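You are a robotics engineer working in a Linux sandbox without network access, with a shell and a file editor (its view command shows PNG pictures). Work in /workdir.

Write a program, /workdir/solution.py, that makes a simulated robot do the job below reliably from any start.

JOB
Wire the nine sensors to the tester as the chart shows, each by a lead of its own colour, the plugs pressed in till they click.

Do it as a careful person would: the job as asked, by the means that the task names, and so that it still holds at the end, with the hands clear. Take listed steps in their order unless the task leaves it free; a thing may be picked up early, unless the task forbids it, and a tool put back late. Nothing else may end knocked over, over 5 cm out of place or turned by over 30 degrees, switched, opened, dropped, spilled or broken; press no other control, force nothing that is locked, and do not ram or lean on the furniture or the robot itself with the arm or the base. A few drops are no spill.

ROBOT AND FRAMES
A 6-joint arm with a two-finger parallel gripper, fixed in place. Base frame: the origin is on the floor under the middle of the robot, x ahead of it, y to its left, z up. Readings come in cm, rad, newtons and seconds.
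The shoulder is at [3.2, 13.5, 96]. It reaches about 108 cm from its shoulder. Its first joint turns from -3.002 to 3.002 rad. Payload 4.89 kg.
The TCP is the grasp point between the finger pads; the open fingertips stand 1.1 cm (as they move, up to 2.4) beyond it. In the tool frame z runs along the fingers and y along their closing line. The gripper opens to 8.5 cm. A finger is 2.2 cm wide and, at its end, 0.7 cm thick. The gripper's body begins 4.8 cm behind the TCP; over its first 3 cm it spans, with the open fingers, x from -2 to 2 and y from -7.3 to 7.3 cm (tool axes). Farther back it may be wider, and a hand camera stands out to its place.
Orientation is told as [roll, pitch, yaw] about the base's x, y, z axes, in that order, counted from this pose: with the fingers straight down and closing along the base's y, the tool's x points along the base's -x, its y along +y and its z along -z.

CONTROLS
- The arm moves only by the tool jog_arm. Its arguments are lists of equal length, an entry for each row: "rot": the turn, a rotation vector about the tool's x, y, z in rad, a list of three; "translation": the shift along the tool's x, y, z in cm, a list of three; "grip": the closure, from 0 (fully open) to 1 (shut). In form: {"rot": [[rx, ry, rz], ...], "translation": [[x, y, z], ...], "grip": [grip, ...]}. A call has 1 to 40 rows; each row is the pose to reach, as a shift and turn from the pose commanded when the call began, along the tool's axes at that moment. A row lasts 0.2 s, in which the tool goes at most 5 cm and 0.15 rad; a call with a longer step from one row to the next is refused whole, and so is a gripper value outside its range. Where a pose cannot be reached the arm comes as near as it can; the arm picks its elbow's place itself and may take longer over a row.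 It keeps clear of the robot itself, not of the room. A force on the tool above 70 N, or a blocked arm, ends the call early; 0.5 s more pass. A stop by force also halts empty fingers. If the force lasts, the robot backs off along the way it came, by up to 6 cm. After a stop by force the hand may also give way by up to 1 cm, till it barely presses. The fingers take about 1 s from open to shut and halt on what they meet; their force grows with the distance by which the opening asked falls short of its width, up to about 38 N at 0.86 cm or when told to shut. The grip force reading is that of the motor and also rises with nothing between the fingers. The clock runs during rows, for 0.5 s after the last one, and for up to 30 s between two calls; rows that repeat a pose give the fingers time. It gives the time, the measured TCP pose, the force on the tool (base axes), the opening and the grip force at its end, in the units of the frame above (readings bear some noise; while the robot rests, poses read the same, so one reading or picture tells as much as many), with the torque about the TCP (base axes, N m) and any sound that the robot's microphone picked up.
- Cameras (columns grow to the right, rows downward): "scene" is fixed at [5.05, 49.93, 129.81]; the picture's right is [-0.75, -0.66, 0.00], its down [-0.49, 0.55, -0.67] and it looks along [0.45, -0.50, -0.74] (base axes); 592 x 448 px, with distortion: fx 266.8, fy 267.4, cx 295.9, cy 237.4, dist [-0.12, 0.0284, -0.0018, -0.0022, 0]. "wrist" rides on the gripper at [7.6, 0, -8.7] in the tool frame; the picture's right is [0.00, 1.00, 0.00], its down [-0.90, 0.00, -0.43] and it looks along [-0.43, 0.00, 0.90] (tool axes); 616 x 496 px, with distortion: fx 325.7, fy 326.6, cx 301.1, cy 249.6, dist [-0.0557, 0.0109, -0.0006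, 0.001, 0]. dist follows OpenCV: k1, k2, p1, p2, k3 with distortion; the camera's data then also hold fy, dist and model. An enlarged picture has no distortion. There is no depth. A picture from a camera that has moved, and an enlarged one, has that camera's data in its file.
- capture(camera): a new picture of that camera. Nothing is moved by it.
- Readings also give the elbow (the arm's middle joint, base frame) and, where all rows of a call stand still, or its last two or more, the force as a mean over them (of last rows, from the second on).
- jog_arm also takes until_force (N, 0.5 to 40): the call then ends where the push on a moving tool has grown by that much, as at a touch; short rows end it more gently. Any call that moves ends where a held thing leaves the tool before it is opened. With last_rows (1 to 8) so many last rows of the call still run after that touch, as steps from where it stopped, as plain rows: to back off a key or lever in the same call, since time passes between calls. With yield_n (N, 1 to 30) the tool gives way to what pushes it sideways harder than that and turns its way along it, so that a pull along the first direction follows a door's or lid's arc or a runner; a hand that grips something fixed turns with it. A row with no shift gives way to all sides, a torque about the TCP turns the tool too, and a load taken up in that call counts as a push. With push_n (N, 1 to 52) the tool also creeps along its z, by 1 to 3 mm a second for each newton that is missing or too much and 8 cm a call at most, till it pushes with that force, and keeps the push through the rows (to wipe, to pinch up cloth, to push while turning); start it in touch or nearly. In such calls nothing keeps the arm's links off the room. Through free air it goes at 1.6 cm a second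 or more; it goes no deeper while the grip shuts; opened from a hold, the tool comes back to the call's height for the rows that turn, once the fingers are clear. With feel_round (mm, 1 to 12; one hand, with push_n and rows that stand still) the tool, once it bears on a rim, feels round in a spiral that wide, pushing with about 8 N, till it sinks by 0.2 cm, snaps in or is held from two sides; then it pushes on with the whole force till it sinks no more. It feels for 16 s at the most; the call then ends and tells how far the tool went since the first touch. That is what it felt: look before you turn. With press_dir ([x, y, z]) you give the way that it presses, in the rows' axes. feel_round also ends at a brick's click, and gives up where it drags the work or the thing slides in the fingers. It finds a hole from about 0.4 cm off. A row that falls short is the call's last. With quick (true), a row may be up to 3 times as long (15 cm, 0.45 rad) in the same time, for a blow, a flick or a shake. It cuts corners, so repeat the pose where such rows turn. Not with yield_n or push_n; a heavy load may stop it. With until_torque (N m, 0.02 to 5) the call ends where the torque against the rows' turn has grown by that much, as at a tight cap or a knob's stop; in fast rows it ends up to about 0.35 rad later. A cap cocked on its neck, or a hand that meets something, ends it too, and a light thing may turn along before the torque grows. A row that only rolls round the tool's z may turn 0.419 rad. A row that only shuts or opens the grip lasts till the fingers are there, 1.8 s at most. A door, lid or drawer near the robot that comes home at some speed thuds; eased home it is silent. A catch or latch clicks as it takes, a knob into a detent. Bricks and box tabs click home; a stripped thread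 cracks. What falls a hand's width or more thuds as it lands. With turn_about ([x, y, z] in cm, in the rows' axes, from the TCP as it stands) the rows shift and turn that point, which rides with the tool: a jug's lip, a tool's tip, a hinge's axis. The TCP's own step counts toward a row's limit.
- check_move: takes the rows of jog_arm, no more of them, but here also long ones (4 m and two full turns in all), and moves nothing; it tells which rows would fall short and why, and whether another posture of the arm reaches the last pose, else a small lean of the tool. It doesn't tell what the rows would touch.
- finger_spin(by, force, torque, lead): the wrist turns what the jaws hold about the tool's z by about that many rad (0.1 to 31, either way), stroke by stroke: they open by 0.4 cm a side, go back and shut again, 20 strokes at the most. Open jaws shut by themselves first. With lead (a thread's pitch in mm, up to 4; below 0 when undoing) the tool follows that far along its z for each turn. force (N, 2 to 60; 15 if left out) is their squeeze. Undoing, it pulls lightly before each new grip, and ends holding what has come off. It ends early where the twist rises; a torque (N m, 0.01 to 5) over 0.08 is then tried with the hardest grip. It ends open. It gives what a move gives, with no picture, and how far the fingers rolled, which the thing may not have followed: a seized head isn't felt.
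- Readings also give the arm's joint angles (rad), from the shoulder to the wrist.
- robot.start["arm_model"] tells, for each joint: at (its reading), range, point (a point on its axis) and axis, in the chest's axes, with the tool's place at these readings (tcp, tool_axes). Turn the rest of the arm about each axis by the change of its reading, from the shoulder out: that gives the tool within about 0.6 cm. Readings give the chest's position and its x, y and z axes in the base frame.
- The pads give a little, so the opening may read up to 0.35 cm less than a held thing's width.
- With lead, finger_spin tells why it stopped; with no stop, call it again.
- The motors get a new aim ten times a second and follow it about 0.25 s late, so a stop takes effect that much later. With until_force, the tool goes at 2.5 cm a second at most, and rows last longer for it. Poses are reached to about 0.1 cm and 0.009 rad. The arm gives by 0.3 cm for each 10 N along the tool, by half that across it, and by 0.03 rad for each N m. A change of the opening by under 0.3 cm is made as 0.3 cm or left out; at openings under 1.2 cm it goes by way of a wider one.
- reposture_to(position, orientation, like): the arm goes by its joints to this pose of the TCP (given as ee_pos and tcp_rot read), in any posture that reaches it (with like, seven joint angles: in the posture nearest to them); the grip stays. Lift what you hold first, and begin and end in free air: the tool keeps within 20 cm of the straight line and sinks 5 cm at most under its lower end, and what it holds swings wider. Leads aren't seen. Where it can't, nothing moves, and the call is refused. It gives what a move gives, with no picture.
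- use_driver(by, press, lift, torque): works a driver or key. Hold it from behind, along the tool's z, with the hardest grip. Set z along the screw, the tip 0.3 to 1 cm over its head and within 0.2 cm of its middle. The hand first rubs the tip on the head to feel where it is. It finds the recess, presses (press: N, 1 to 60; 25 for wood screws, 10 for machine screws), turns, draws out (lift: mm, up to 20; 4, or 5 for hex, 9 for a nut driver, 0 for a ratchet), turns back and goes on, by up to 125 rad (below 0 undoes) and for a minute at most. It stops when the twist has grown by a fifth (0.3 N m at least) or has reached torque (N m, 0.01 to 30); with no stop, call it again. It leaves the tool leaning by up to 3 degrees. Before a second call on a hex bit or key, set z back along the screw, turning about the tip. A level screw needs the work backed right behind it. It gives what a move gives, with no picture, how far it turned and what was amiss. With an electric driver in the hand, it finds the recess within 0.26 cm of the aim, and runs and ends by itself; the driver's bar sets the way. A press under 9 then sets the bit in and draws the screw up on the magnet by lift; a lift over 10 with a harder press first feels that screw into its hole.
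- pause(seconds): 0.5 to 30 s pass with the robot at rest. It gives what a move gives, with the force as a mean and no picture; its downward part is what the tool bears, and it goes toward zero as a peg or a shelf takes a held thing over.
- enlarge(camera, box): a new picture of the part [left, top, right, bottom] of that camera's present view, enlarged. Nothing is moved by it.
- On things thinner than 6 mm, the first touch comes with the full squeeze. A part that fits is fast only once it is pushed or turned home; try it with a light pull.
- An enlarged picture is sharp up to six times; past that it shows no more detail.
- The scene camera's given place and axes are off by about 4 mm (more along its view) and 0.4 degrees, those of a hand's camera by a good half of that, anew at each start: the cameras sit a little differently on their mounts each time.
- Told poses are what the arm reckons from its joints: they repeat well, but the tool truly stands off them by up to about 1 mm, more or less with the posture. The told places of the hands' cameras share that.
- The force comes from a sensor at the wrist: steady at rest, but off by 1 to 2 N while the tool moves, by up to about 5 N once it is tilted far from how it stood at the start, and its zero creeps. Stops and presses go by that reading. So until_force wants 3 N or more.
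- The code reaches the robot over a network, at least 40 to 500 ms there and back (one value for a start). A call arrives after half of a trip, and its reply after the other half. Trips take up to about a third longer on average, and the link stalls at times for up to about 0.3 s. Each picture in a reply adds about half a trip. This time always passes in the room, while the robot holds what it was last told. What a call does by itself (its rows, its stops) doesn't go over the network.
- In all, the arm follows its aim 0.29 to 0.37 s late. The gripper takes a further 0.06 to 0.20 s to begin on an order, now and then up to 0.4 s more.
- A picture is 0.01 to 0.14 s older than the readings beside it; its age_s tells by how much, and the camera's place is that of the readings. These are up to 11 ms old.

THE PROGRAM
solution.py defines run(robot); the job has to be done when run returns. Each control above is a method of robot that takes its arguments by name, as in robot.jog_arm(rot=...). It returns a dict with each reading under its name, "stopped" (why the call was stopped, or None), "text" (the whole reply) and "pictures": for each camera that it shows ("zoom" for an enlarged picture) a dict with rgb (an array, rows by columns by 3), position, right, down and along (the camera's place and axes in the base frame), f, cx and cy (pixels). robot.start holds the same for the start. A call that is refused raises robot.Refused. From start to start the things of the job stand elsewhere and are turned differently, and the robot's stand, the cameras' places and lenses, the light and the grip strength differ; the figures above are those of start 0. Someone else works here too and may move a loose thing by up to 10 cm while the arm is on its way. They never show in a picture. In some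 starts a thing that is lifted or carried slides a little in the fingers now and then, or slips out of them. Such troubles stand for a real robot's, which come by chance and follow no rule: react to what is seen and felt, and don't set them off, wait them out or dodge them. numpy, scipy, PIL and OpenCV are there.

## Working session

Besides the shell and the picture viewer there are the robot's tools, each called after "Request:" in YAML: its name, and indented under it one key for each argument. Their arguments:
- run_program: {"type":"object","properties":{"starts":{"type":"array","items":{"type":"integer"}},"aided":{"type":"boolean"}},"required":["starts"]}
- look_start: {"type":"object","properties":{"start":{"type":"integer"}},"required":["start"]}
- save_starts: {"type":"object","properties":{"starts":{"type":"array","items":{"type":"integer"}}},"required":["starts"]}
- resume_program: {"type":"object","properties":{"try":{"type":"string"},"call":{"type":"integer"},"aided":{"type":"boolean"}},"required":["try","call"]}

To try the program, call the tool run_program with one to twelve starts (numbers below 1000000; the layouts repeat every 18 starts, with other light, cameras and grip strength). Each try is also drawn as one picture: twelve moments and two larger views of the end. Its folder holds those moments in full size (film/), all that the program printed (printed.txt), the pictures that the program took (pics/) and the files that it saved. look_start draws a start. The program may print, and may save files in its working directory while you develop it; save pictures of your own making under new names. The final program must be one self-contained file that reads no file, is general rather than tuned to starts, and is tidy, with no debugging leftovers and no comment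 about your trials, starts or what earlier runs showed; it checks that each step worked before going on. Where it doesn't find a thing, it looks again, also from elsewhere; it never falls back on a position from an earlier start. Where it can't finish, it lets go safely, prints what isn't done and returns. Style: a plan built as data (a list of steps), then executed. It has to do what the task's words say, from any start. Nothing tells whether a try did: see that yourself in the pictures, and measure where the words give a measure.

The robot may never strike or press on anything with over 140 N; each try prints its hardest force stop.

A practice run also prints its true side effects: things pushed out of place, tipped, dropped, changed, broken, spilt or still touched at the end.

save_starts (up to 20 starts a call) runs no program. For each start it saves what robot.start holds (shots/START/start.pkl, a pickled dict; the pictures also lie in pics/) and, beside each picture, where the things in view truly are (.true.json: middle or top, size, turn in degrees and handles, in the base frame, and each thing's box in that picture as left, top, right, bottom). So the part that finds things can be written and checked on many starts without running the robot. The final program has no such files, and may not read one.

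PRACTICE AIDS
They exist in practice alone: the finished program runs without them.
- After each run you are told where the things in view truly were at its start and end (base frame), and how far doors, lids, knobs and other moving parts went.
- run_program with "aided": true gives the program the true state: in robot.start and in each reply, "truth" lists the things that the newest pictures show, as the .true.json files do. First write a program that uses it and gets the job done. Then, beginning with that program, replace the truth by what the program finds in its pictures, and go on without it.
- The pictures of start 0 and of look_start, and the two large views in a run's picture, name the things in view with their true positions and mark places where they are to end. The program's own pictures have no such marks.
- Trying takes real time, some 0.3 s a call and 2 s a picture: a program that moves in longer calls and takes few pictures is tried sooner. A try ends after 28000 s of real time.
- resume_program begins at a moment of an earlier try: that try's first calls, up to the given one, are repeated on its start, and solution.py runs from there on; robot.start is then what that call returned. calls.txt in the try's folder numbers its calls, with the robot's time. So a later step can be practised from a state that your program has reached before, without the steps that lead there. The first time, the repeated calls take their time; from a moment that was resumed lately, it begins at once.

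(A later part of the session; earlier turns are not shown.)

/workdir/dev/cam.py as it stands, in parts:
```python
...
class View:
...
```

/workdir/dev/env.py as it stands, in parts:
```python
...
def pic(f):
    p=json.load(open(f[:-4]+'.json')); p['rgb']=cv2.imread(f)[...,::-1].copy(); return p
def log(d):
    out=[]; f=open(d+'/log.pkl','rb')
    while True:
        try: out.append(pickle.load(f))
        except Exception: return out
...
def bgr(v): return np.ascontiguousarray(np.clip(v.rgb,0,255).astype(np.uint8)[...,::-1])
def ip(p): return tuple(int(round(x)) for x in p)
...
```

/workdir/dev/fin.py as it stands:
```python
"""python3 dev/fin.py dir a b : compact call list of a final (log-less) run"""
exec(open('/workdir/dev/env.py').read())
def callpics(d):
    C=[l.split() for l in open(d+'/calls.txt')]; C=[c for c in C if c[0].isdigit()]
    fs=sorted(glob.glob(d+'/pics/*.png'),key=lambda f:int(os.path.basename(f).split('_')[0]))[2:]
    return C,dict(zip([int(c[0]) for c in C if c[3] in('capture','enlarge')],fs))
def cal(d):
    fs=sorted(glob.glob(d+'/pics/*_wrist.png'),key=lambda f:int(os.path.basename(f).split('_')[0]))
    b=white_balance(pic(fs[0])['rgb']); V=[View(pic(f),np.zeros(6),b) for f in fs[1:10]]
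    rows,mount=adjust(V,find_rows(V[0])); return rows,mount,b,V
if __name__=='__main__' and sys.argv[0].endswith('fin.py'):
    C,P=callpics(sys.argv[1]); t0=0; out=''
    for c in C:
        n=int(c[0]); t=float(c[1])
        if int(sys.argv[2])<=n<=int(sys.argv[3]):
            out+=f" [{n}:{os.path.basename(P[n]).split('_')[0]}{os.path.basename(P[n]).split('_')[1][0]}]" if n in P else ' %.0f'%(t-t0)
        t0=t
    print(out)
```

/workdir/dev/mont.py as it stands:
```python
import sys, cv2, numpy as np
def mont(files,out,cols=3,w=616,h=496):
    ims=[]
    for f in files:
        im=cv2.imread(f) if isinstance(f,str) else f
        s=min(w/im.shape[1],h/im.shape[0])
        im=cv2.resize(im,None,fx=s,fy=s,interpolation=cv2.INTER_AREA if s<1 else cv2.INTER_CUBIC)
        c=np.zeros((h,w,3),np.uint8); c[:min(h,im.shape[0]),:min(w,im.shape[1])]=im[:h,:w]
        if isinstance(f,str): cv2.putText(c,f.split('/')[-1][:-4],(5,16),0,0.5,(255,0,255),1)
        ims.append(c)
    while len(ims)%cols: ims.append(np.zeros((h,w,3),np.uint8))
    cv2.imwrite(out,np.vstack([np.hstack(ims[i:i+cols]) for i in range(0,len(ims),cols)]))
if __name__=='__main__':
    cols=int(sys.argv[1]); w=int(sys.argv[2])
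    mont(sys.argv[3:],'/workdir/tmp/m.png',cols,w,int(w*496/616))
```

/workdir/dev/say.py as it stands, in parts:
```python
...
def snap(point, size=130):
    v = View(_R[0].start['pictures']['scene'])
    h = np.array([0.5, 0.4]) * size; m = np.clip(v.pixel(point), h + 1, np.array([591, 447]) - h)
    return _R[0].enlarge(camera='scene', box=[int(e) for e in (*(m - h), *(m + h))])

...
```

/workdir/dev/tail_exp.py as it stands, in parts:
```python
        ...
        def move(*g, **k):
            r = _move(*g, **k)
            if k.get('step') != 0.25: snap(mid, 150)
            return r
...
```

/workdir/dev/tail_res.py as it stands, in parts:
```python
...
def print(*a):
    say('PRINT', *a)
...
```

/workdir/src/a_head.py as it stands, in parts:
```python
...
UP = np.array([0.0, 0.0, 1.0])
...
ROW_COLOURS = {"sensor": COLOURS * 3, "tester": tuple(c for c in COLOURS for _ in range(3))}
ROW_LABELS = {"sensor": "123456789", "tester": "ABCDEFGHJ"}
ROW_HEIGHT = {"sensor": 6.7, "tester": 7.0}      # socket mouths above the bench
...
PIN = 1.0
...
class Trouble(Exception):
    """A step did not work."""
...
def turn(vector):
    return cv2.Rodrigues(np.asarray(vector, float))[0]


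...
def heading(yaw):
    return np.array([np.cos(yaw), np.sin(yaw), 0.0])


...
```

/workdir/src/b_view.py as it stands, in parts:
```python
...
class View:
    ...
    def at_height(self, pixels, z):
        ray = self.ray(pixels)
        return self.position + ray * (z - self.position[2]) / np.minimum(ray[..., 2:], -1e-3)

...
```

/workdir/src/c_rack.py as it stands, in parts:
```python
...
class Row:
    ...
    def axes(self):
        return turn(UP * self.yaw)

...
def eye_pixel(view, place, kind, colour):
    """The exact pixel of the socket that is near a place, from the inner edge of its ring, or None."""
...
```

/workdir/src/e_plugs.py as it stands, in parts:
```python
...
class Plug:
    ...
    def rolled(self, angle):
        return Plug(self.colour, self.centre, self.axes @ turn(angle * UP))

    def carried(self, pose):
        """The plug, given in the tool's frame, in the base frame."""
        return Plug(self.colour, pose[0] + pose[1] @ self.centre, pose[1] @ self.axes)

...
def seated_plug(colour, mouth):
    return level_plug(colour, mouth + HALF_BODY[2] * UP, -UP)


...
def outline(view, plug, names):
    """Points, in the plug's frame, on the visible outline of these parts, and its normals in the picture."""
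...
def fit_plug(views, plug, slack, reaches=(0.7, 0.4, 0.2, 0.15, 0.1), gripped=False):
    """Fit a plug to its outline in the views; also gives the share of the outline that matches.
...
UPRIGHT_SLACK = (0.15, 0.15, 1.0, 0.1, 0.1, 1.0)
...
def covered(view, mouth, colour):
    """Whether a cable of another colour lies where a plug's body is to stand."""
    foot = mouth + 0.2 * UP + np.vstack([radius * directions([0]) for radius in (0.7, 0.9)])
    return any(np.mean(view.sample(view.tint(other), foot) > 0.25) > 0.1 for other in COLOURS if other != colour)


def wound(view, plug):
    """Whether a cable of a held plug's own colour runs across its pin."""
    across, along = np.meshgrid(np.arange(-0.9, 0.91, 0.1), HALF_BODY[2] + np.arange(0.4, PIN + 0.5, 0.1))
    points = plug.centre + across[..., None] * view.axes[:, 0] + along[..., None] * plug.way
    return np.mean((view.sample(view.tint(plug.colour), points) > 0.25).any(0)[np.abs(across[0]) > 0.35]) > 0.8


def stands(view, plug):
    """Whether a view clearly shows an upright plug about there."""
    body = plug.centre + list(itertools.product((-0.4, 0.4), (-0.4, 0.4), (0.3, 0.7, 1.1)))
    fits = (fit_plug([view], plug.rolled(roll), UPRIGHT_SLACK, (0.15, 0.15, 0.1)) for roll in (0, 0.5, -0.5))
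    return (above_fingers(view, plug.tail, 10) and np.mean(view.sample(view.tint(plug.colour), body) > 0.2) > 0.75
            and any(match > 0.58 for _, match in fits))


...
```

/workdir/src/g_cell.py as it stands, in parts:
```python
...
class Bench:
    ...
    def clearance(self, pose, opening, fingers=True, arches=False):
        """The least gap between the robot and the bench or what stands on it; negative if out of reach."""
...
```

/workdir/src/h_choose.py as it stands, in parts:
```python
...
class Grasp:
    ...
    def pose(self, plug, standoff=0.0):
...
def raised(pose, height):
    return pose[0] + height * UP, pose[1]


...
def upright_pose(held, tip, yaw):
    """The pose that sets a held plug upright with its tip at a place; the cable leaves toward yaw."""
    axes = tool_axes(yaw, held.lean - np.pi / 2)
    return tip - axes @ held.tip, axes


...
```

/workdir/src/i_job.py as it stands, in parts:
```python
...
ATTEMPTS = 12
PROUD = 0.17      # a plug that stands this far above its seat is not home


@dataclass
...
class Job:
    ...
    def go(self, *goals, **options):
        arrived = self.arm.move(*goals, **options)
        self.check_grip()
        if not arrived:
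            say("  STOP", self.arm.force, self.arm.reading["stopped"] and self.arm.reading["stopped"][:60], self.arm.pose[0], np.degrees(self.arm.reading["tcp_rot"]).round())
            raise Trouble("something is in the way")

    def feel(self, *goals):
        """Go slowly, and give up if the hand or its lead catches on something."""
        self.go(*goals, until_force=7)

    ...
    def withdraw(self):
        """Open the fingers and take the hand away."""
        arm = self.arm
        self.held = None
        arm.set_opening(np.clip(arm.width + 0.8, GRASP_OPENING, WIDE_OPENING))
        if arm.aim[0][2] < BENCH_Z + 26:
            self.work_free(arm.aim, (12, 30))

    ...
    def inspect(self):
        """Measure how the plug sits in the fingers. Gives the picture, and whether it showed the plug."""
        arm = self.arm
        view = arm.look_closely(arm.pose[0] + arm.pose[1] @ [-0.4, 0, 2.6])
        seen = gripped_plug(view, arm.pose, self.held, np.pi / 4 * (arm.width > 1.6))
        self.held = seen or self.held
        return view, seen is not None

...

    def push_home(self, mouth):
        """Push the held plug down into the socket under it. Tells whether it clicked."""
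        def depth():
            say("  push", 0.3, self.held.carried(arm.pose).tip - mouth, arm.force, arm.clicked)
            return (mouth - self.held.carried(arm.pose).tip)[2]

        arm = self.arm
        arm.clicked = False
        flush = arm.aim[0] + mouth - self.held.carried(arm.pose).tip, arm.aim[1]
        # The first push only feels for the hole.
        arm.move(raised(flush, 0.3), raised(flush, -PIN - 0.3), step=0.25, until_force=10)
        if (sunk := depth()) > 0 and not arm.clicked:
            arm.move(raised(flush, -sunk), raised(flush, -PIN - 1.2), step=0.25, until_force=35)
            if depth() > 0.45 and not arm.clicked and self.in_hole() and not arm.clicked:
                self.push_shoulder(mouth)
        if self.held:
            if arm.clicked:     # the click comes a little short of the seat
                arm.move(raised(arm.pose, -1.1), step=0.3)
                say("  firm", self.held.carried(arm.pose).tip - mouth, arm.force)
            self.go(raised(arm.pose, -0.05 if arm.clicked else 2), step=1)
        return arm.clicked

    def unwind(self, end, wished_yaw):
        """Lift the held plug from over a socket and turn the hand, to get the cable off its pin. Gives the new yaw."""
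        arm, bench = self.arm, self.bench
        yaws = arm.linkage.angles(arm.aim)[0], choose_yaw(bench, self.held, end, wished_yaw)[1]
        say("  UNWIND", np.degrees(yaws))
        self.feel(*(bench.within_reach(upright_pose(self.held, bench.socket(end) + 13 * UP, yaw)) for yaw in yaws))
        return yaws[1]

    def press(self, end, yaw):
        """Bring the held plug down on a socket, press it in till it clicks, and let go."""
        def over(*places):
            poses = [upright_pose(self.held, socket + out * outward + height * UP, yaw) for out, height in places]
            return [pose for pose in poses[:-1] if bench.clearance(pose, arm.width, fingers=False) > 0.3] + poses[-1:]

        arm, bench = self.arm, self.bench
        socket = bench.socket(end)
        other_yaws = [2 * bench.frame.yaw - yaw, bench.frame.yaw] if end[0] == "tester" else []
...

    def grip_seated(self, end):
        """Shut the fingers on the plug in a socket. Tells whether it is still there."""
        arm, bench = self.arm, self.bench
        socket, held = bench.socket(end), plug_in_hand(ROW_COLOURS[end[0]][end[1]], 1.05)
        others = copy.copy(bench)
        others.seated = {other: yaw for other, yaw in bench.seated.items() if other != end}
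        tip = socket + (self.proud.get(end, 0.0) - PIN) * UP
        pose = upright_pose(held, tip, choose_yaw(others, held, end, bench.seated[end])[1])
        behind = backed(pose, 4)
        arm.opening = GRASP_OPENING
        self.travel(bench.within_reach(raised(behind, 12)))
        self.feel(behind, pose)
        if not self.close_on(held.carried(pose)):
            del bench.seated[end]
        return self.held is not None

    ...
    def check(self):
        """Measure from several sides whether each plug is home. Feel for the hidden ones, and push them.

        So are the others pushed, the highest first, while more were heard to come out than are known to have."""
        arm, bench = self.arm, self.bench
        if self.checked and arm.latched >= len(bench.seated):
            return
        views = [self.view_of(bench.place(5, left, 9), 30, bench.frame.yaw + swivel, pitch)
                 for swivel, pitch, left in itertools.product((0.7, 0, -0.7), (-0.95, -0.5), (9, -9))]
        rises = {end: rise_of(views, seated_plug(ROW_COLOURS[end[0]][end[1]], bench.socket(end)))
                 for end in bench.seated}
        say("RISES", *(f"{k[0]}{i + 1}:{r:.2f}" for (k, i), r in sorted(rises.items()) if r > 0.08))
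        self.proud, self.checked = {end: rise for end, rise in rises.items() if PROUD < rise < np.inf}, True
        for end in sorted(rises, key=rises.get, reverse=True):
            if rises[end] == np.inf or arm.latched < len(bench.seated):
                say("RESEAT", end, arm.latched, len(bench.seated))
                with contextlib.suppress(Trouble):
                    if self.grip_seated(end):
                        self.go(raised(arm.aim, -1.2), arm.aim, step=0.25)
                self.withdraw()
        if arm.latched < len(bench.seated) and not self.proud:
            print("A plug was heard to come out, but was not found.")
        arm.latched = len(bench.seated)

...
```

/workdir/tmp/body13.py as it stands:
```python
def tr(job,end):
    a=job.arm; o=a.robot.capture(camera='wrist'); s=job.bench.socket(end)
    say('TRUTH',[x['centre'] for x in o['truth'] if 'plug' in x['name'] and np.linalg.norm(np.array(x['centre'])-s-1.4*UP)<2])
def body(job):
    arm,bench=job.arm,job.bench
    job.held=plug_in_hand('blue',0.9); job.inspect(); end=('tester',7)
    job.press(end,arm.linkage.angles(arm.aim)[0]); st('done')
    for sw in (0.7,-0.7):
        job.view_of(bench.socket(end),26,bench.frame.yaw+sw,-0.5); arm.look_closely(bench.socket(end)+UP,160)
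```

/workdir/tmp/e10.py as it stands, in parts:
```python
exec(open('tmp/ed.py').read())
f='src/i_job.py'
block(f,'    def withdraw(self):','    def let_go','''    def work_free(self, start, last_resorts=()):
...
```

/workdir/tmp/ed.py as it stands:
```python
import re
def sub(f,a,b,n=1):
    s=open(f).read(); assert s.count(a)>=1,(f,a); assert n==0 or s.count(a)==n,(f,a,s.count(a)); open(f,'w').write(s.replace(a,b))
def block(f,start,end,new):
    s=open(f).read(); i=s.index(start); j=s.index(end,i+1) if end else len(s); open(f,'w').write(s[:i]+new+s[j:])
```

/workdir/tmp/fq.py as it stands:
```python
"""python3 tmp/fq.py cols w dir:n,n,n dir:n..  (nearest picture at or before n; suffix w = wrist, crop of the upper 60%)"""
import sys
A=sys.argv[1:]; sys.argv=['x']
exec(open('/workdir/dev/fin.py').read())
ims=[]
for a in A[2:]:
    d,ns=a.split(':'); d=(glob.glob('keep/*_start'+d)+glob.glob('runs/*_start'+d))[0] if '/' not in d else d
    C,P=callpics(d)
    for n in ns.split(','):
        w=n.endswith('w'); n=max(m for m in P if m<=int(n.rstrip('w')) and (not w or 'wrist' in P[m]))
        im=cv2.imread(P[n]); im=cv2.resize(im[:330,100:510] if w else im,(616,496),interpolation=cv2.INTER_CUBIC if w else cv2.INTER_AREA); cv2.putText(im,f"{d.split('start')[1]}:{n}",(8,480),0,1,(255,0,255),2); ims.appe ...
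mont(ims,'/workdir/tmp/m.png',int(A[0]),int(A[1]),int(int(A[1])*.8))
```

```bash
cd /workdir && cat > tmp/e1.py <<'EOF'
exec(open('tmp/ed.py').read())
f='src/i_job.py'
sub(f,'''PROUD = 0.17      # a plug that stands this far above its seat is not home
''','''PROUD = 0.17      # a plug that stands this far above its seat is not home
SWEEPS = np.radians([0, 90, -90, 180])      # the ways to sweep a socket, counted from the way to the other row
''')
block(f,'    def press(self, end, yaw):','    def grip_seated','''    def sweep(self, end, yaw):
        """Draw the held plug's pin over a socket, each time another way, to push cables off it."""
        def farthest(length):
            poses = [upright_pose(self.held, socket + part * way + 0.2 * UP, yaw) for part in np.linspace(length, 0, 9)]
            return next((pose for pose in poses if bench.clearance(pose, arm.width) > 0.1), poses[-1])

        arm, bench = self.arm, self.bench
        socket = bench.socket(end)
        way = heading(bench.frame.yaw + np.pi * (end[0] == "tester") + SWEEPS[self.sweeps.count(end) % len(SWEEPS)])
        self.sweeps.append(end)
        first, last, middle = map(farthest, (-3.2, 4.2, 0))
        arm.move(raised(first, 2.8), first, last, middle, until_force=6)
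        say("  SWEEP", way, first[0] - middle[0], last[0] - middle[0], arm.pose[0] - middle[0], arm.force)
        self.go(raised(middle, 1), step=1)

    def press(self, end, yaw):
        """Bring the held plug down on a socket, press it in till it clicks, and let go."""
        def over(*places):
            poses = [upright_pose(self.held, socket + out * outside + height * UP, yaw) for out, height in places]
            return [pose for pose in poses[:-1] if bench.clearance(pose, arm.width, fingers=False) > 0.3] + poses[-1:]

        arm, bench = self.arm, self.bench
        socket = bench.socket(end)
        other_yaws = [2 * bench.frame.yaw - yaw, bench.frame.yaw] if end[0] == "tester" else []
        # Coming to a sensor low and from the front, the hand pushes other cables aside instead of down on the socket.
        outside = -4 * bench.frame.axes[:, 0] * (end[0] == "sensor")
        for attempt, miss in enumerate(((0, 0),) * 5 + ((0.2, 0), (-0.2, 0), (0, 0.2), (0, -0.2))):
            for height in (5, 11):
                if attempt:
                    self.feel(*over((0, height - 3.5), (1, height)))
                view, seen = self.inspect()
                if known := seen or attempt == 0:
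                    break
            if not (known and self.held.fit_to_press):
                raise Trouble("the plug has slid in the fingers")
            tangled = wound(view, self.held.carried(arm.pose))
            if attempt or end in self.proud:
                self.sweep(end, yaw)
            else:
                self.feel(*over((1, 5), (1, 1.2), (0, 1.2)))
            view, _ = self.inspect()
            if other_yaws and tangled and wound(view, self.held.carried(arm.pose)):
                yaw = self.unwind(end, other_yaws.pop(0))
                continue
            pixel, frame = eye_pixel(view, socket, end[0], self.held.colour), turn(yaw * UP)
            if pixel is not None:
                if attempt == 0 and covered(view, socket, self.held.colour):
                    say("  COVERED")
                    continue
                self.eye_offsets.append((view.at_height(pixel, socket[2]) - socket) @ frame)
            mouth = socket + frame @ (np.median(self.eye_offsets[-3:] or [np.zeros(3)], 0) + [*miss, 0])
            arm.move(upright_pose(self.held, mouth + 0.5 * UP, yaw), until_force=10)
            if self.push_home(mouth):
                say("  DEPTH", self.held and (socket - self.held.carried(arm.pose).tip)[2])
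                if attempt < 4 and self.held and (socket - self.held.carried(arm.pose).tip)[2] < PIN - PROUD:
                    self.go(raised(arm.aim, 2), step=0.3)
                    continue
                bench.seated[end] = yaw
                self.proud.pop(end, None)
                self.withdraw()
                return
            snap(socket)
        raise Trouble("the plug did not click")

''')
sub(f,'''        say("RISES",''','''        level = np.median([0.0, 0.0, *filter(np.isfinite, rises.values())])     # the error that all of them share
        rises = {end: rise - level for end, rise in rises.items()}
        say("RISES",''')
EOF
python3 tmp/e1.py && python3 dev/mkhook.py tmp/body13.py | tail -3
```

```text
(no output)
```

Request:
resume_program:
  try: "060_start213"
  call: 276
  aided: true

```text
start 213: the program ran to its end; ended at 791 s after 19 calls; force stops 0; side effects: none; picture: runs/062_start213/film.png
truly, at the start (base frame, cm): red lead middle [63.1, 21.5, 74.3]; red plug middle [65.6, 12.4, 74.7], turned 106.0 degrees; red plug middle [69.1, 14.2, 74.7], turned 127.0 degrees; yellow lead middle [62.2, 29.1, 74.4]; yellow plug middle [64.1, 19.8, 74.7], turned -67.0 degrees; yellow plug middle [67.7, 21.5, 74.7], turned 28.0 degrees; blue lead middle [72.0, -26.1, 74.5]; blue plug middle [66.1, -19.0, 74.7], turned 133.0 degrees; blue plug middle [69.5, -17.0, 74.7], turned 179.0 degrees; red lead middle [85.8, 33.5, 74.3]; red plug middle [80.0, 26.0, 74.7], turned -117.0 degrees; red plug middle [83.6, 24.3, 74.7], turned -81.0 degrees; yellow lead middle [68.7, -12.9, 74.3]; yellow plug middle [70.9, -5.3, 74.7], turned -155.0 degrees; yellow plug middle [74.8, -5.6, 74.7], turned 7.0 degrees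; blue lead middle [84.0, -36.5, 74.3]
truly, at the end (base frame, cm): red lead middle [63.0, 21.5, 74.3]; red plug middle [65.6, 12.4, 74.7], turned 97.0 degrees; red plug middle [69.0, 14.3, 74.7], turned -16.0 degrees; yellow lead middle [85.3, -2.0, 90.5]; yellow plug middle [80.5, -1.1, 82.0], turned -105.0 degrees; yellow plug middle [91.0, -5.0, 82.4], turned 77.0 degrees; blue lead middle [82.8, -2.6, 86.4]; blue plug middle [80.5, 7.0, 82.0], turned -75.0 degrees; blue plug middle [91.0, -9.1, 82.4], turned 86.0 degrees; red lead middle [85.8, 33.5, 74.3]; red plug middle [80.0, 26.0, 74.7], turned -117.0 degrees; red plug middle [83.6, 24.3, 74.7], turned -81.0 degrees; yellow lead middle [88.4, -8.8, 84.1]; yellow plug middle [80.4, -13.0, 82.0], turned 75.0 degrees; yellow plug middle [91.0, -1.0, 82.4], turned 176.0 degrees; blue lead middle [84.7, -13.2, 90.3]
```

```bash
cd /workdir; cat runs/062_start213/say.txt | cut -c1-200; python3 dev/mont.py 4 400 $(ls runs/062_start213/pics/*zoom.png | tail -4)
```

```text
   2   757     3   held (array([-0.4 , -0.02,  2.54]), 49.5) 0.97 0.66
   3   757     4   held (array([-0.4 , -0.02,  2.55]), 49.7) 0.97 0.97
   5   764    16   held (array([-0.44, -0.02,  2.52]), 49.6) 0.98 0.98
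   7   769    24   push 0.3 [ 0.01  0.05 -0.57] [-0.3  0.  -1.6] False
   8   771    28   push 0.3 [ 0.04  0.04 -1.01] [-4.4  5.8 20.5] True
   9   772    29   firm [ 0.03  0.04 -1.01] [-6.8  4.4 20.7]
  10   774    31   DEPTH 1.02
  13   784    38 done [ 88.75 -17.4  100.03] [ -0. -40.  81.] [ 0.   0.  -1.7] [0.14, -0.02, -0.06] 2.59  
```

View /workdir/tmp/m.png

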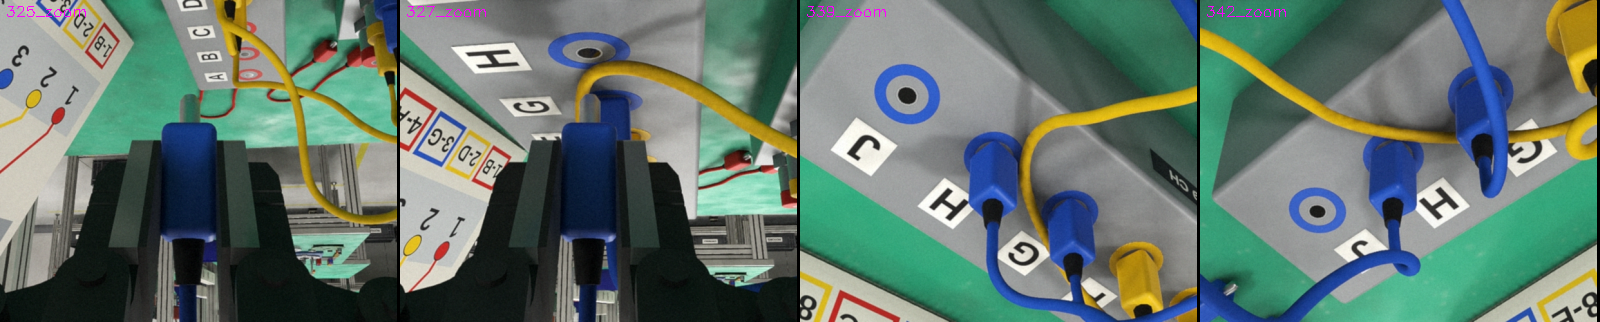

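```bash
cd /workdir && cat > tmp/v1.py <<'EOF'
"""python3 tmp/v1.py dir firstcall label"""
import sys
A=sys.argv[1:]; sys.argv=['x']
exec(open('/workdir/dev/fin.py').read())
say=lambda *a:None
ims=[]
for d,n0,lab in zip(A[::3],A[1::3],A[2::3]):
    rows,mount,b,V=cal(d); C,P=callpics(d); ns=[n for n in sorted(P) if n>=int(n0)][:12]
    e=('sensor',int(lab)-1) if lab.isdigit() else ('tester','ABCDEFGHJ'.index(lab))
    s=seated_plug(ROW_COLOURS[e[0]][e[1]],rows[e[0]].socket(e[1])); views=[View(pic(P[n]),mount,b) for n in ns]
    ok=[v for v in views if stands(v,s)]; fits=[]
    for rise, roll in itertools.product((0, 0.35), (0, 0.5, -0.5)):
        start = replace(s, centre=s.centre + rise * UP).rolled(roll)
        fits.append(fit_plug(ok, start, UPRIGHT_SLACK, (0.15, 0.15, 0.1, 0.06))); print(rise,roll,fits[-1][0].centre-s.centre,round(fits[-1][1],2))
    best=max(fits,key=lambda f:f[1]-0.2*(f[0].centre[2]-s.centre[2]))[0]
    for n,v in zip(ns,views):
        if v in ok:
            c=v.pixel(s.centre+0.4*UP); k=6; M=np.array([[k,0,160-k*c[0]],[0,k,160-k*c[1]]]); im=cv2.warpAffine(bgr(v),M,(320,320),flags=cv2.INTER_CUBIC)
            pts,_=outline(v,best,('body','boot'))
            for q in v.pixel(best.centre+pts@best.axes.T): cv2.circle(im,ip(M@[*q,1]),1,(255,255,255),-1)
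            cv2.putText(im,f'{n} {lab}',(4,20),0,.6,(255,0,255),2); ims.append(im)
mont(ims,'/workdir/tmp/m.png',5,320,320)
EOF
python3 tmp/v1.py keep/060_start213 654 H; python3 - <<'EOF'
exec(open('/workdir/dev/env.py').read())
for n,name,k,o,t in log('runs/062_start213')[-2:]: print(n,[(x['name'],x['centre']) for x in o['truth'] if 'plug' in x['name']])
EOF
```

```text
0 0 [ 0.05 -0.08 -0.01] 0.44
0 0.5 [ 0.04 -0.07 -0.01] 0.4
0 -0.5 [ 0.06 -0.09  0.  ] 0.46
0.35 0 [ 0.04 -0.08  0.36] 0.56
0.35 0.5 [ 0.04 -0.08  0.37] 0.53
0.35 -0.5 [ 0.06 -0.1   0.35] 0.54
18 [('red plug', [65.6, 12.4, 74.7]), ('red plug', [69.0, 14.3, 74.7]), ('yellow plug', [80.5, -1.1, 82.0]), ('yellow plug', [91.0, -5.0, 82.4]), ('blue plug', [80.5, 7.0, 82.0]), ('blue plug', [91.0, -9.1, 82.4]), ('red plug', [80.0, 26.0, 74.7]), ('red plug', [83.6, 24.3, 74.7]), ('yellow plug', [80.4, -13.0, 82.0]), ('yellow plug', [91.0, -1.0, 82.4])]
19 [('red plug', [65.6, 12.4, 74.7]), ('red plug', [69.0, 14.3, 74.7]), ('yellow plug', [80.5, -1.1, 82.0]), ('yellow plug', [91.0, -5.0, 82.4]), ('blue plug', [80.5, 7.0, 82.0]), ('blue plug', [91.0, -9.1, 82.4]), ('red plug', [80.0, 26.0, 74.7]), ('red plug', [83.6, 24.3, 74.7]), ('yellow plug', [80.4, -13.0, 82.0]), ('yellow plug', [91.0, -1.0, 82.4])]
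```

View /workdir/tmp/m.png

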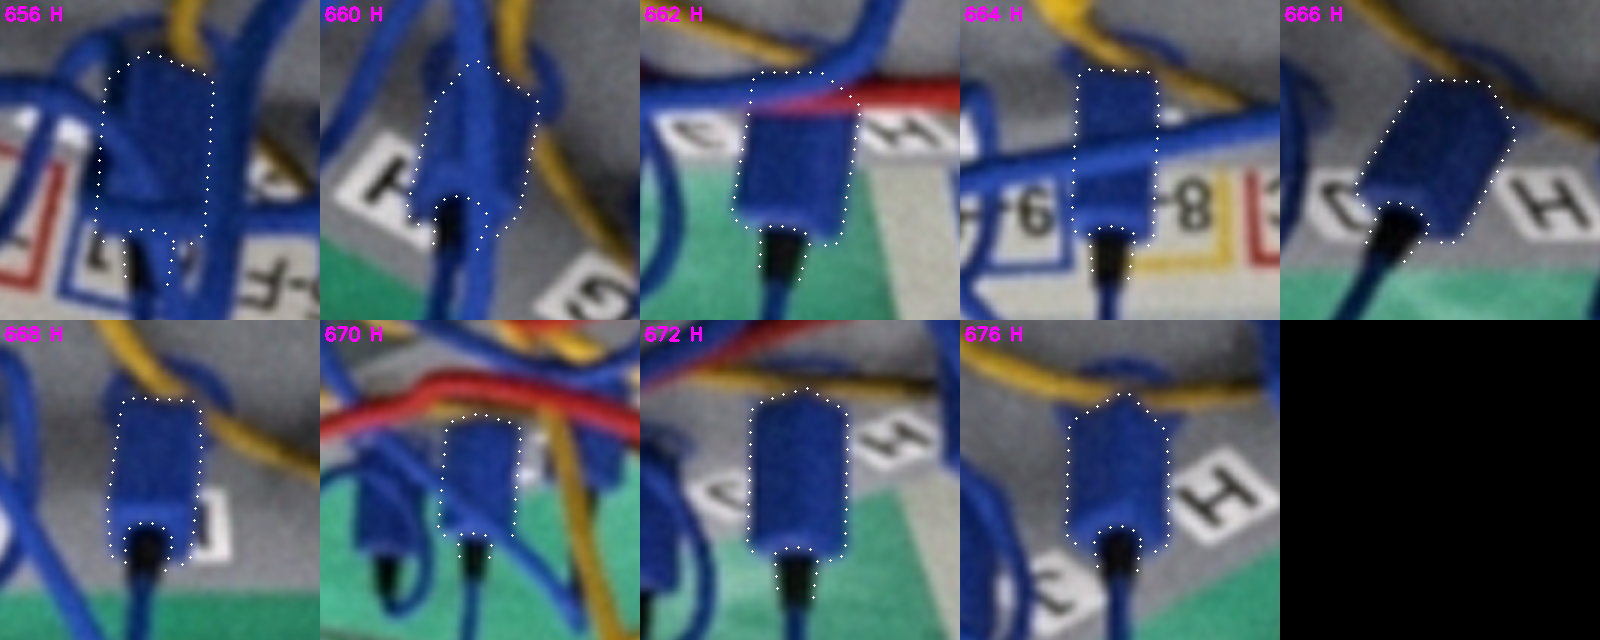

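```bash
cd /workdir && cat > tmp/v2.py <<'EOF'
"""python3 tmp/v2.py origdir replaydir label npics"""
import sys
A=sys.argv[1:]; sys.argv=['x']
exec(open('/workdir/dev/fin.py').read())
say=lambda *a:None
ims=[]
d,r,lab,k=A
rows,mount,b,V=cal(d)
e=('sensor',int(lab)-1) if lab.isdigit() else ('tester','ABCDEFGHJ'.index(lab))
ok=[View(pic(f),mount,b) for f in sorted(glob.glob(r+'/pics/*zoom.png'))[-int(k):]]
for e in (e,(e[0],e[1]-1)):
    s=seated_plug(ROW_COLOURS[e[0]][e[1]],rows[e[0]].socket(e[1])); fits=[]
    for rise, roll in itertools.product((0, 0.35), (0, 0.5, -0.5)):
        start = replace(s, centre=s.centre + rise * UP).rolled(roll)
        fits.append(fit_plug(ok, start, UPRIGHT_SLACK, (0.15, 0.15, 0.1, 0.06)))
    best,m=max(fits,key=lambda f:f[1]-0.2*(f[0].centre[2]-s.centre[2])); print(e,best.centre-s.centre,m)
    for v in ok:
            c=v.pixel(s.centre+0.4*UP); k=1.5; M=np.array([[k,0,160-k*c[0]],[0,k,160-k*c[1]]]); im=cv2.warpAffine(bgr(v),M,(320,320),flags=cv2.INTER_CUBIC)
            pts,_=outline(v,best,('body','boot'))
            for q in v.pixel(best.centre+pts@best.axes.T)[::4]: cv2.circle(im,ip(M@[*q,1]),1,(255,255,255),-1)
            ims.append(im)
mont(ims,'/workdir/tmp/m.png',4,320,320)
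EOF
python3 tmp/v2.py keep/060_start213 runs/062_start213 H 2
```

```text
('tester', 7) [ 0.02  0.02 -0.02] 0.9723502304147466
('tester', 6) [-0.03 -0.01  0.01] 0.9099307159353349
```

Request:
resume_program:
  try: "055_start201"
  call: 267
  aided: true

```text
start 201: the program ran to its end; ended at 744 s after 26 calls; force stops 0; side effects: none; picture: runs/063_start201/film.png
truly, at the start (base frame, cm): red lead middle [61.9, 35.1, 74.3]; red plug middle [60.1, 25.8, 74.7], turned -90.0 degrees; red plug middle [64.1, 25.9, 74.7], turned -54.0 degrees; yellow lead middle [54.6, 31.2, 74.3]; yellow plug middle [50.2, 22.8, 74.7], turned -107.0 degrees; yellow plug middle [54.0, 21.7, 74.7], turned -71.0 degrees; blue lead middle [45.5, -38.5, 74.2]; blue plug middle [49.0, -29.7, 74.7], turned -122.0 degrees; blue plug middle [52.3, -31.9, 74.7], turned -21.0 degrees; red lead middle [68.6, 39.2, 74.3]; red plug middle [67.9, 29.7, 74.7], turned -83.0 degrees; red plug middle [71.9, 30.3, 74.7], turned -47.0 degrees; yellow lead middle [54.3, -12.9, 74.3]; yellow plug middle [51.9, -5.0, 74.7], turned -130.0 degrees; yellow plug middle [55.9, -4.5, 74.7], turned -63.0 degrees; blue lead middle [56.6, -28.1, 74.3]
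truly, at the end (base frame, cm): red lead middle [61.9, 35.1, 74.3]; red plug middle [60.1, 25.8, 74.7], turned -90.0 degrees; red plug middle [64.1, 25.9, 74.7], turned -54.0 degrees; yellow lead middle [71.1, -0.2, 90.2]; yellow plug middle [65.5, -1.0, 82.0], turned -105.0 degrees; yellow plug middle [76.0, -5.0, 82.4], turned -162.0 degrees; blue lead middle [70.4, -12.6, 86.0]; blue plug middle [75.9, -13.0, 82.8], turned -4.0 degrees; blue plug middle [65.5, -17.0, 82.0], turned 74.0 degrees; red lead middle [68.6, 39.2, 74.3]; red plug middle [67.9, 29.7, 74.7], turned -83.0 degrees; red plug middle [71.9, 30.3, 74.7], turned -47.0 degrees; yellow lead middle [74.4, -9.8, 83.7]; yellow plug middle [65.6, -13.0, 82.1], turned 74.0 degrees; yellow plug middle [76.1, -1.1, 82.5], turned -131.0 degrees; blue lead middle [68.0, -2.7, 87.5]
```

```bash
cd /workdir; d=$(ls -d runs/* | tail -1); echo $d; cat $d/say.txt | cut -c1-200; python3 dev/mont.py 4 400 $(ls $d/pics/*zoom.png | tail -8);  python3 tmp/v2.py keep/055_start201 $d H 2; python3 dev/mont.py 4 400 $(ls $d/pics/*zoom.png | tail -8)
```

```text
runs/063_start201
   2   700     5   held (array([-0.37,  0.04,  2.63]), 49.2) 0.87 0.28
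   3   700    12   held (array([-0.37,  0.04,  2.63]), 49.2) 0.93 0.87
   5   711    31   held (array([-0.34,  0.04,  2.6 ]), 49.3) 0.99 0.98
   7   714    42   push 0.3 [-0.02  0.02 -0.45] [ 2.  -0.2 -0.2] False
   8   717    49   push 0.3 [-0.01  0.01 -0.75] [-5.4  3.7 27.5] False
  10   719    54   HOLE 6.83
  15   727    73   SHOULDER 0.64 [-0.02  0.02  0.47] [ 0.   3.1 36.1] True
  17   728    77   DEPTH None
  20   738    91 done [ 72.6  -13.25 102.56] [ -1. -42.   7.] [ 1.  -0.5  0.3] [0.06, 0.13, 0.03] 2.59  
('tester', 7) [-0.05  0.02  0.39] 0.9670588235294117
('tester', 6) [0.01 0.05 0.01] 0.9166666666666666
```

View /workdir/tmp/m.png

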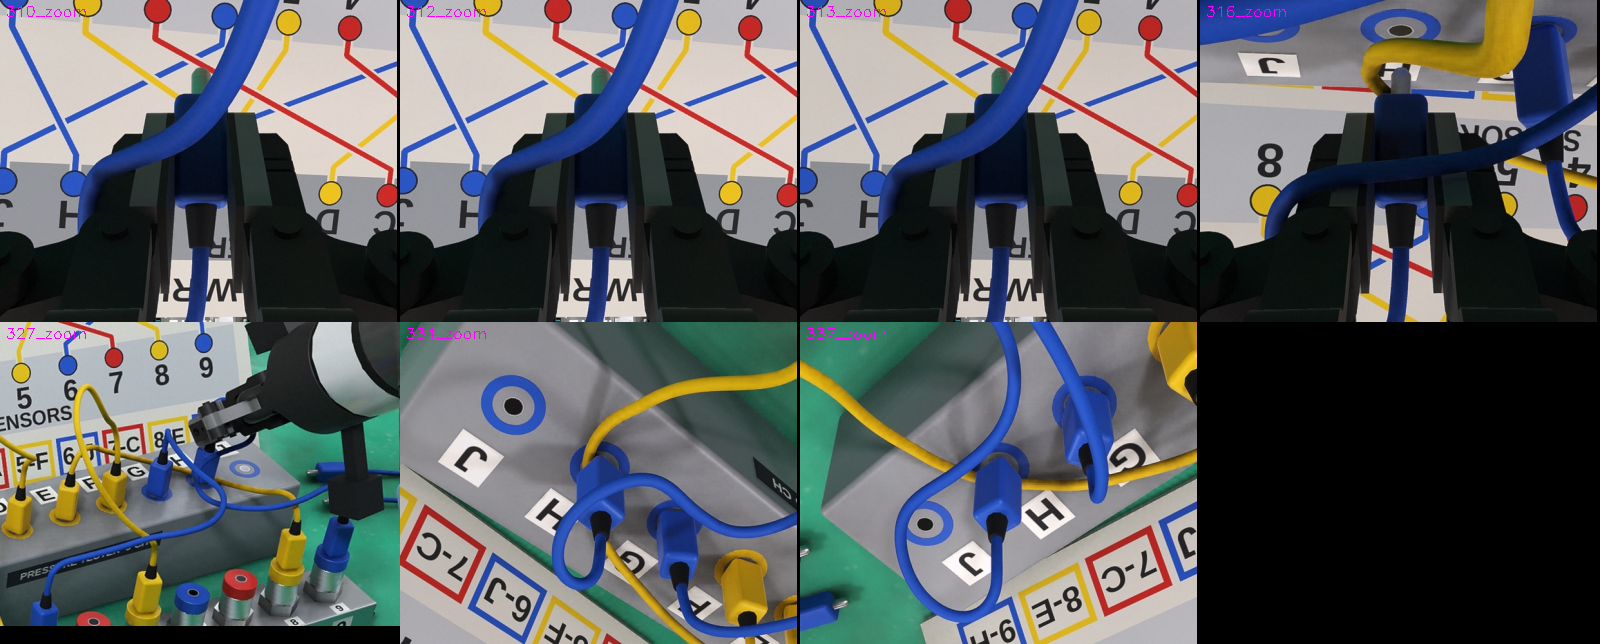

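```bash
cd /workdir && cat > tmp/e2.py <<'EOF'
exec(open('tmp/ed.py').read())
f='src/i_job.py'
sub(f,'''    def push_home(self, mouth):
        """Push the held plug down into the socket under it. Tells whether it clicked."""''','''    def push_home(self, mouth, insist):
        """Push the held plug down into the socket under it. Tells whether it clicked.

        It goes on harder than a grip bears if it is to insist, or if the plug slides in the fingers."""''')
sub(f,'if depth() > 0.45 and not arm.clicked','if depth() > (0.45 if insist else PIN) and not arm.clicked')
sub(f,'if self.push_home(mouth):','if self.push_home(mouth, insist := self.sweeps.count(end) >= len(SWEEPS)):')
sub(f,'if attempt < 4 and self.held and','if not insist and self.held and')
EOF
python3 tmp/e2.py && python3 dev/mkhook.py tmp/body13.py | tail -3; cat > tmp/sh.sh <<'EOF'
cd /workdir; d=$(ls -d runs/* | tail -1); echo $d; grep -v held $d/say.txt | cut -c1-200;  python3 tmp/v2.py $(ls -d keep/*_${d#*_}) $d ${1:-H} 2; python3 dev/mont.py 4 400 $(ls $d/pics/*zoom.png | tail -${2:-8})
EOF
```

```text
(no output)
```

Request:
resume_program:
  try: "055_start201"
  call: 267
  aided: true

```text
start 201: the program ran to its end; ended at 752 s after 29 calls; force stops 0; side effects: none; picture: runs/064_start201/film.png
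truly, at the start (base frame, cm): red lead middle [61.9, 35.1, 74.3]; red plug middle [60.1, 25.8, 74.7], turned -90.0 degrees; red plug middle [64.1, 25.9, 74.7], turned -54.0 degrees; yellow lead middle [54.6, 31.2, 74.3]; yellow plug middle [50.2, 22.8, 74.7], turned -107.0 degrees; yellow plug middle [54.0, 21.7, 74.7], turned -71.0 degrees; blue lead middle [45.5, -38.5, 74.2]; blue plug middle [49.0, -29.7, 74.7], turned -122.0 degrees; blue plug middle [52.3, -31.9, 74.7], turned -21.0 degrees; red lead middle [68.6, 39.2, 74.3]; red plug middle [67.9, 29.7, 74.7], turned -83.0 degrees; red plug middle [71.9, 30.3, 74.7], turned -47.0 degrees; yellow lead middle [54.3, -12.9, 74.3]; yellow plug middle [51.9, -5.0, 74.7], turned -130.0 degrees; yellow plug middle [55.9, -4.5, 74.7], turned -63.0 degrees; blue lead middle [56.6, -28.1, 74.3]
truly, at the end (base frame, cm): red lead middle [61.9, 35.1, 74.3]; red plug middle [60.1, 25.8, 74.7], turned -90.0 degrees; red plug middle [64.1, 25.9, 74.7], turned -54.0 degrees; yellow lead middle [71.1, -0.2, 90.2]; yellow plug middle [65.5, -1.0, 82.0], turned -105.0 degrees; yellow plug middle [76.0, -5.0, 82.4], turned -162.0 degrees; blue lead middle [70.5, -12.9, 85.1]; blue plug middle [76.0, -13.1, 82.5], turned 5.0 degrees; blue plug middle [65.5, -17.0, 82.0], turned 74.0 degrees; red lead middle [68.6, 39.2, 74.3]; red plug middle [67.9, 29.7, 74.7], turned -83.0 degrees; red plug middle [71.9, 30.3, 74.7], turned -47.0 degrees; yellow lead middle [74.5, -9.2, 83.7]; yellow plug middle [65.6, -13.0, 82.1], turned 74.0 degrees; yellow plug middle [76.0, -1.1, 82.5], turned -131.0 degrees; blue lead middle [68.0, -2.7, 87.5]
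```

```bash
sh /workdir/tmp/sh.sh
```

```text
runs/064_start201
   7   714    39   push 0.3 [-0.02  0.02 -0.39] [2.4 0.2 0.4] False
   8   716    47   push 0.3 [-0.    0.03 -0.75] [-4.9  3.3 29.5] False
  13   728    81   SWEEP [-1. -0.  0.] [3.2 0.  0. ] [-4.2 -0.   0. ] [-0.02  0.01  0.03] [ 0.9 -0.6  0.2]
  17   733    93   push 0.3 [ 0.03  0.01 -0.43] [2.3 0.3 1.1] False
  18   735   100   push 0.3 [ 0.05 -0.   -0.97] [-0.1  1.6 24.6] True
  19   736   103   firm [ 0.06 -0.01 -0.97] [-0.1  1.4 23.2]
  20   738   106   DEPTH 0.96
  23   747   120 done [ 71.35 -13.4  100.02] [ -1. -42.   6.] [ 1.   0.4 -0.4] [-0.04, 0.08, -0.07] 2.56  
('tester', 7) [ 0.01 -0.09  0.07] 0.9599056603773585
('tester', 6) [-0.01  0.01  0.02] 0.927400468384075
```

View /workdir/tmp/m.png

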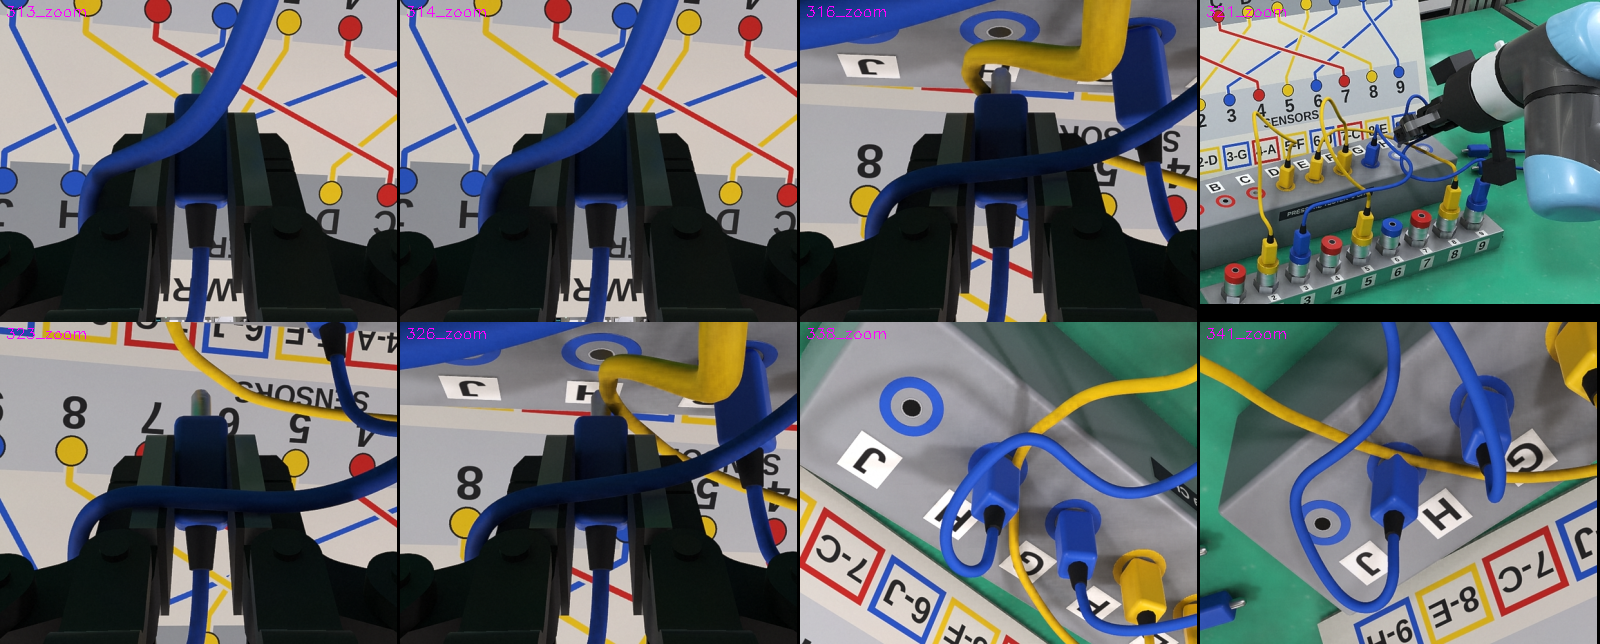

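```bash
cd /workdir && cat tmp/post_060_start215.txt | cut -c1-170; echo; python3 dev/fin.py keep/060_start215 176 480;  python3 dev/fin.py keep/060_start221 52 100; python3 dev/fin.py keep/060_start217 478 535
```

```text
060_start215 2@32 D@59 7@85 C@112 8@138 E@165 5@191 5@285 F@312 F@333 F@339 F@345 5@440 F@466 1@496 B@523 4@549 A@576 3@603 G@635 9@661 H@688 6@714 J@741 <751 7:0.21 C:0.

 4 [177:215w] 6 4 [180:218z] 2 2 2 [184:222z] 9 6 3 5 [189:228z] 6 [191:230z] 2 3 3 1 2 2 3 6 6 [201:241w] 3 [203:243w] 4 [205:245w] 3 [207:248w] 3 [209:250w] 3 [211:252w] 6 [213:254w] 3 [215:256w] 3 [217:258w] 3 [219:260w] 3 8 2 3 4 3 3 4 6 6 2 3 3 2 2 2 3 2 2 4 3 4 4 4 2 2 2 2 2 4 3 2 2 2 2 2 2 2 2 2 2 5 2 3 6 4 [266:311w] 4 [268:313w] 2 [270:315w] 5 4 [273:318z] 3 2 2 [277:322z] 10 4 7 5 [282:328z] 4 5 [285:331z] 2 2 3 1 2 1 3 6 5 [295:342w] 3 [297:344w] 4 [299:346w] 8 4 [302:349z] 2 2 2 [306:353z] 5 4 11 [310:358z] 6 [312:360z] 5 3 3 1 1 1 2 2 3 3 2 1 2 3 2 2 3 [330:378z] 9 1 [333:382z] 9 7 [336:385z] 10 1 [339:388z] 8 7 [342:391z] 8 2 [345:395z] 3 2 3 1 1 1 2 3 [354:404z] 8 6 9 2 1 1 2 6 3 [364:415w] 3 [366:417w] 4 [368:419w] 4 3 [371:422z] 2 2 2 [375:426z] 13 2 2 2 2 [381:432z] 3 2 2 [385:437z] 4 2 6 1 3 6 3 [393:445w] 3 [395:447w] 5 [397:449w] 4 3 [400:452z] 2 2 2 [404:456z] 3 2 2 2 2 [410:463z] 2 2 2 [414:467z] 2 2 2 [418:471z] 2 2 6 2 3 6 3 [426:479w] 3 [428:481w] 5 [430:483w] 4 8 2 3 12 3 6 [438:492z] 7 [440:494z] 2 3 3 1 1 2 3 6 4 [450:504w] 3 [452:506w] 4 [454:508w] 3 3 [457:512z] 2 2 2 [461:516z] 6 12 [464:519z] 6 [466:521z] 3 3 3 1 2 2 3 6 5 [476:531w] 2 [478:533w] 2 [480:535w]
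 2 [53:068z] 4 4 12 [57:074z] 6 [59:076z] 1 2 3 1 1 1 1 2 [68:087z] 8 6 9 2 1 1 2 6 2 [78:100w] 2 [80:102w] 4 [82:104w] 6 3 [85:108z] 2 2 2 [89:112z] 5 4 11 [93:118z] 6 [95:120z] 1 2 2 1 1
 2 2 2 [481:537z] 9 13 3 5 [486:543z] 7 [488:545z] 3 2 3 1 1 1 2 3 [497:554z] 6 [499:556z] 9 2 5 4 2 2 1 2 2 6 4 [511:569w] 2 [513:571w] 3 [515:573w] 2 [517:575w] 6 3 [520:578z] 2 2 2 [524:582z] 9 5 7 5 [529:587z] 7 [531:589z] 4 2 3 1
```

```bash
cd /workdir && python3 tmp/fq.py 4 400 215:177,184,189,201,207,277,312,330,354 221:68 217:488,497
```

```text
(no output)
```

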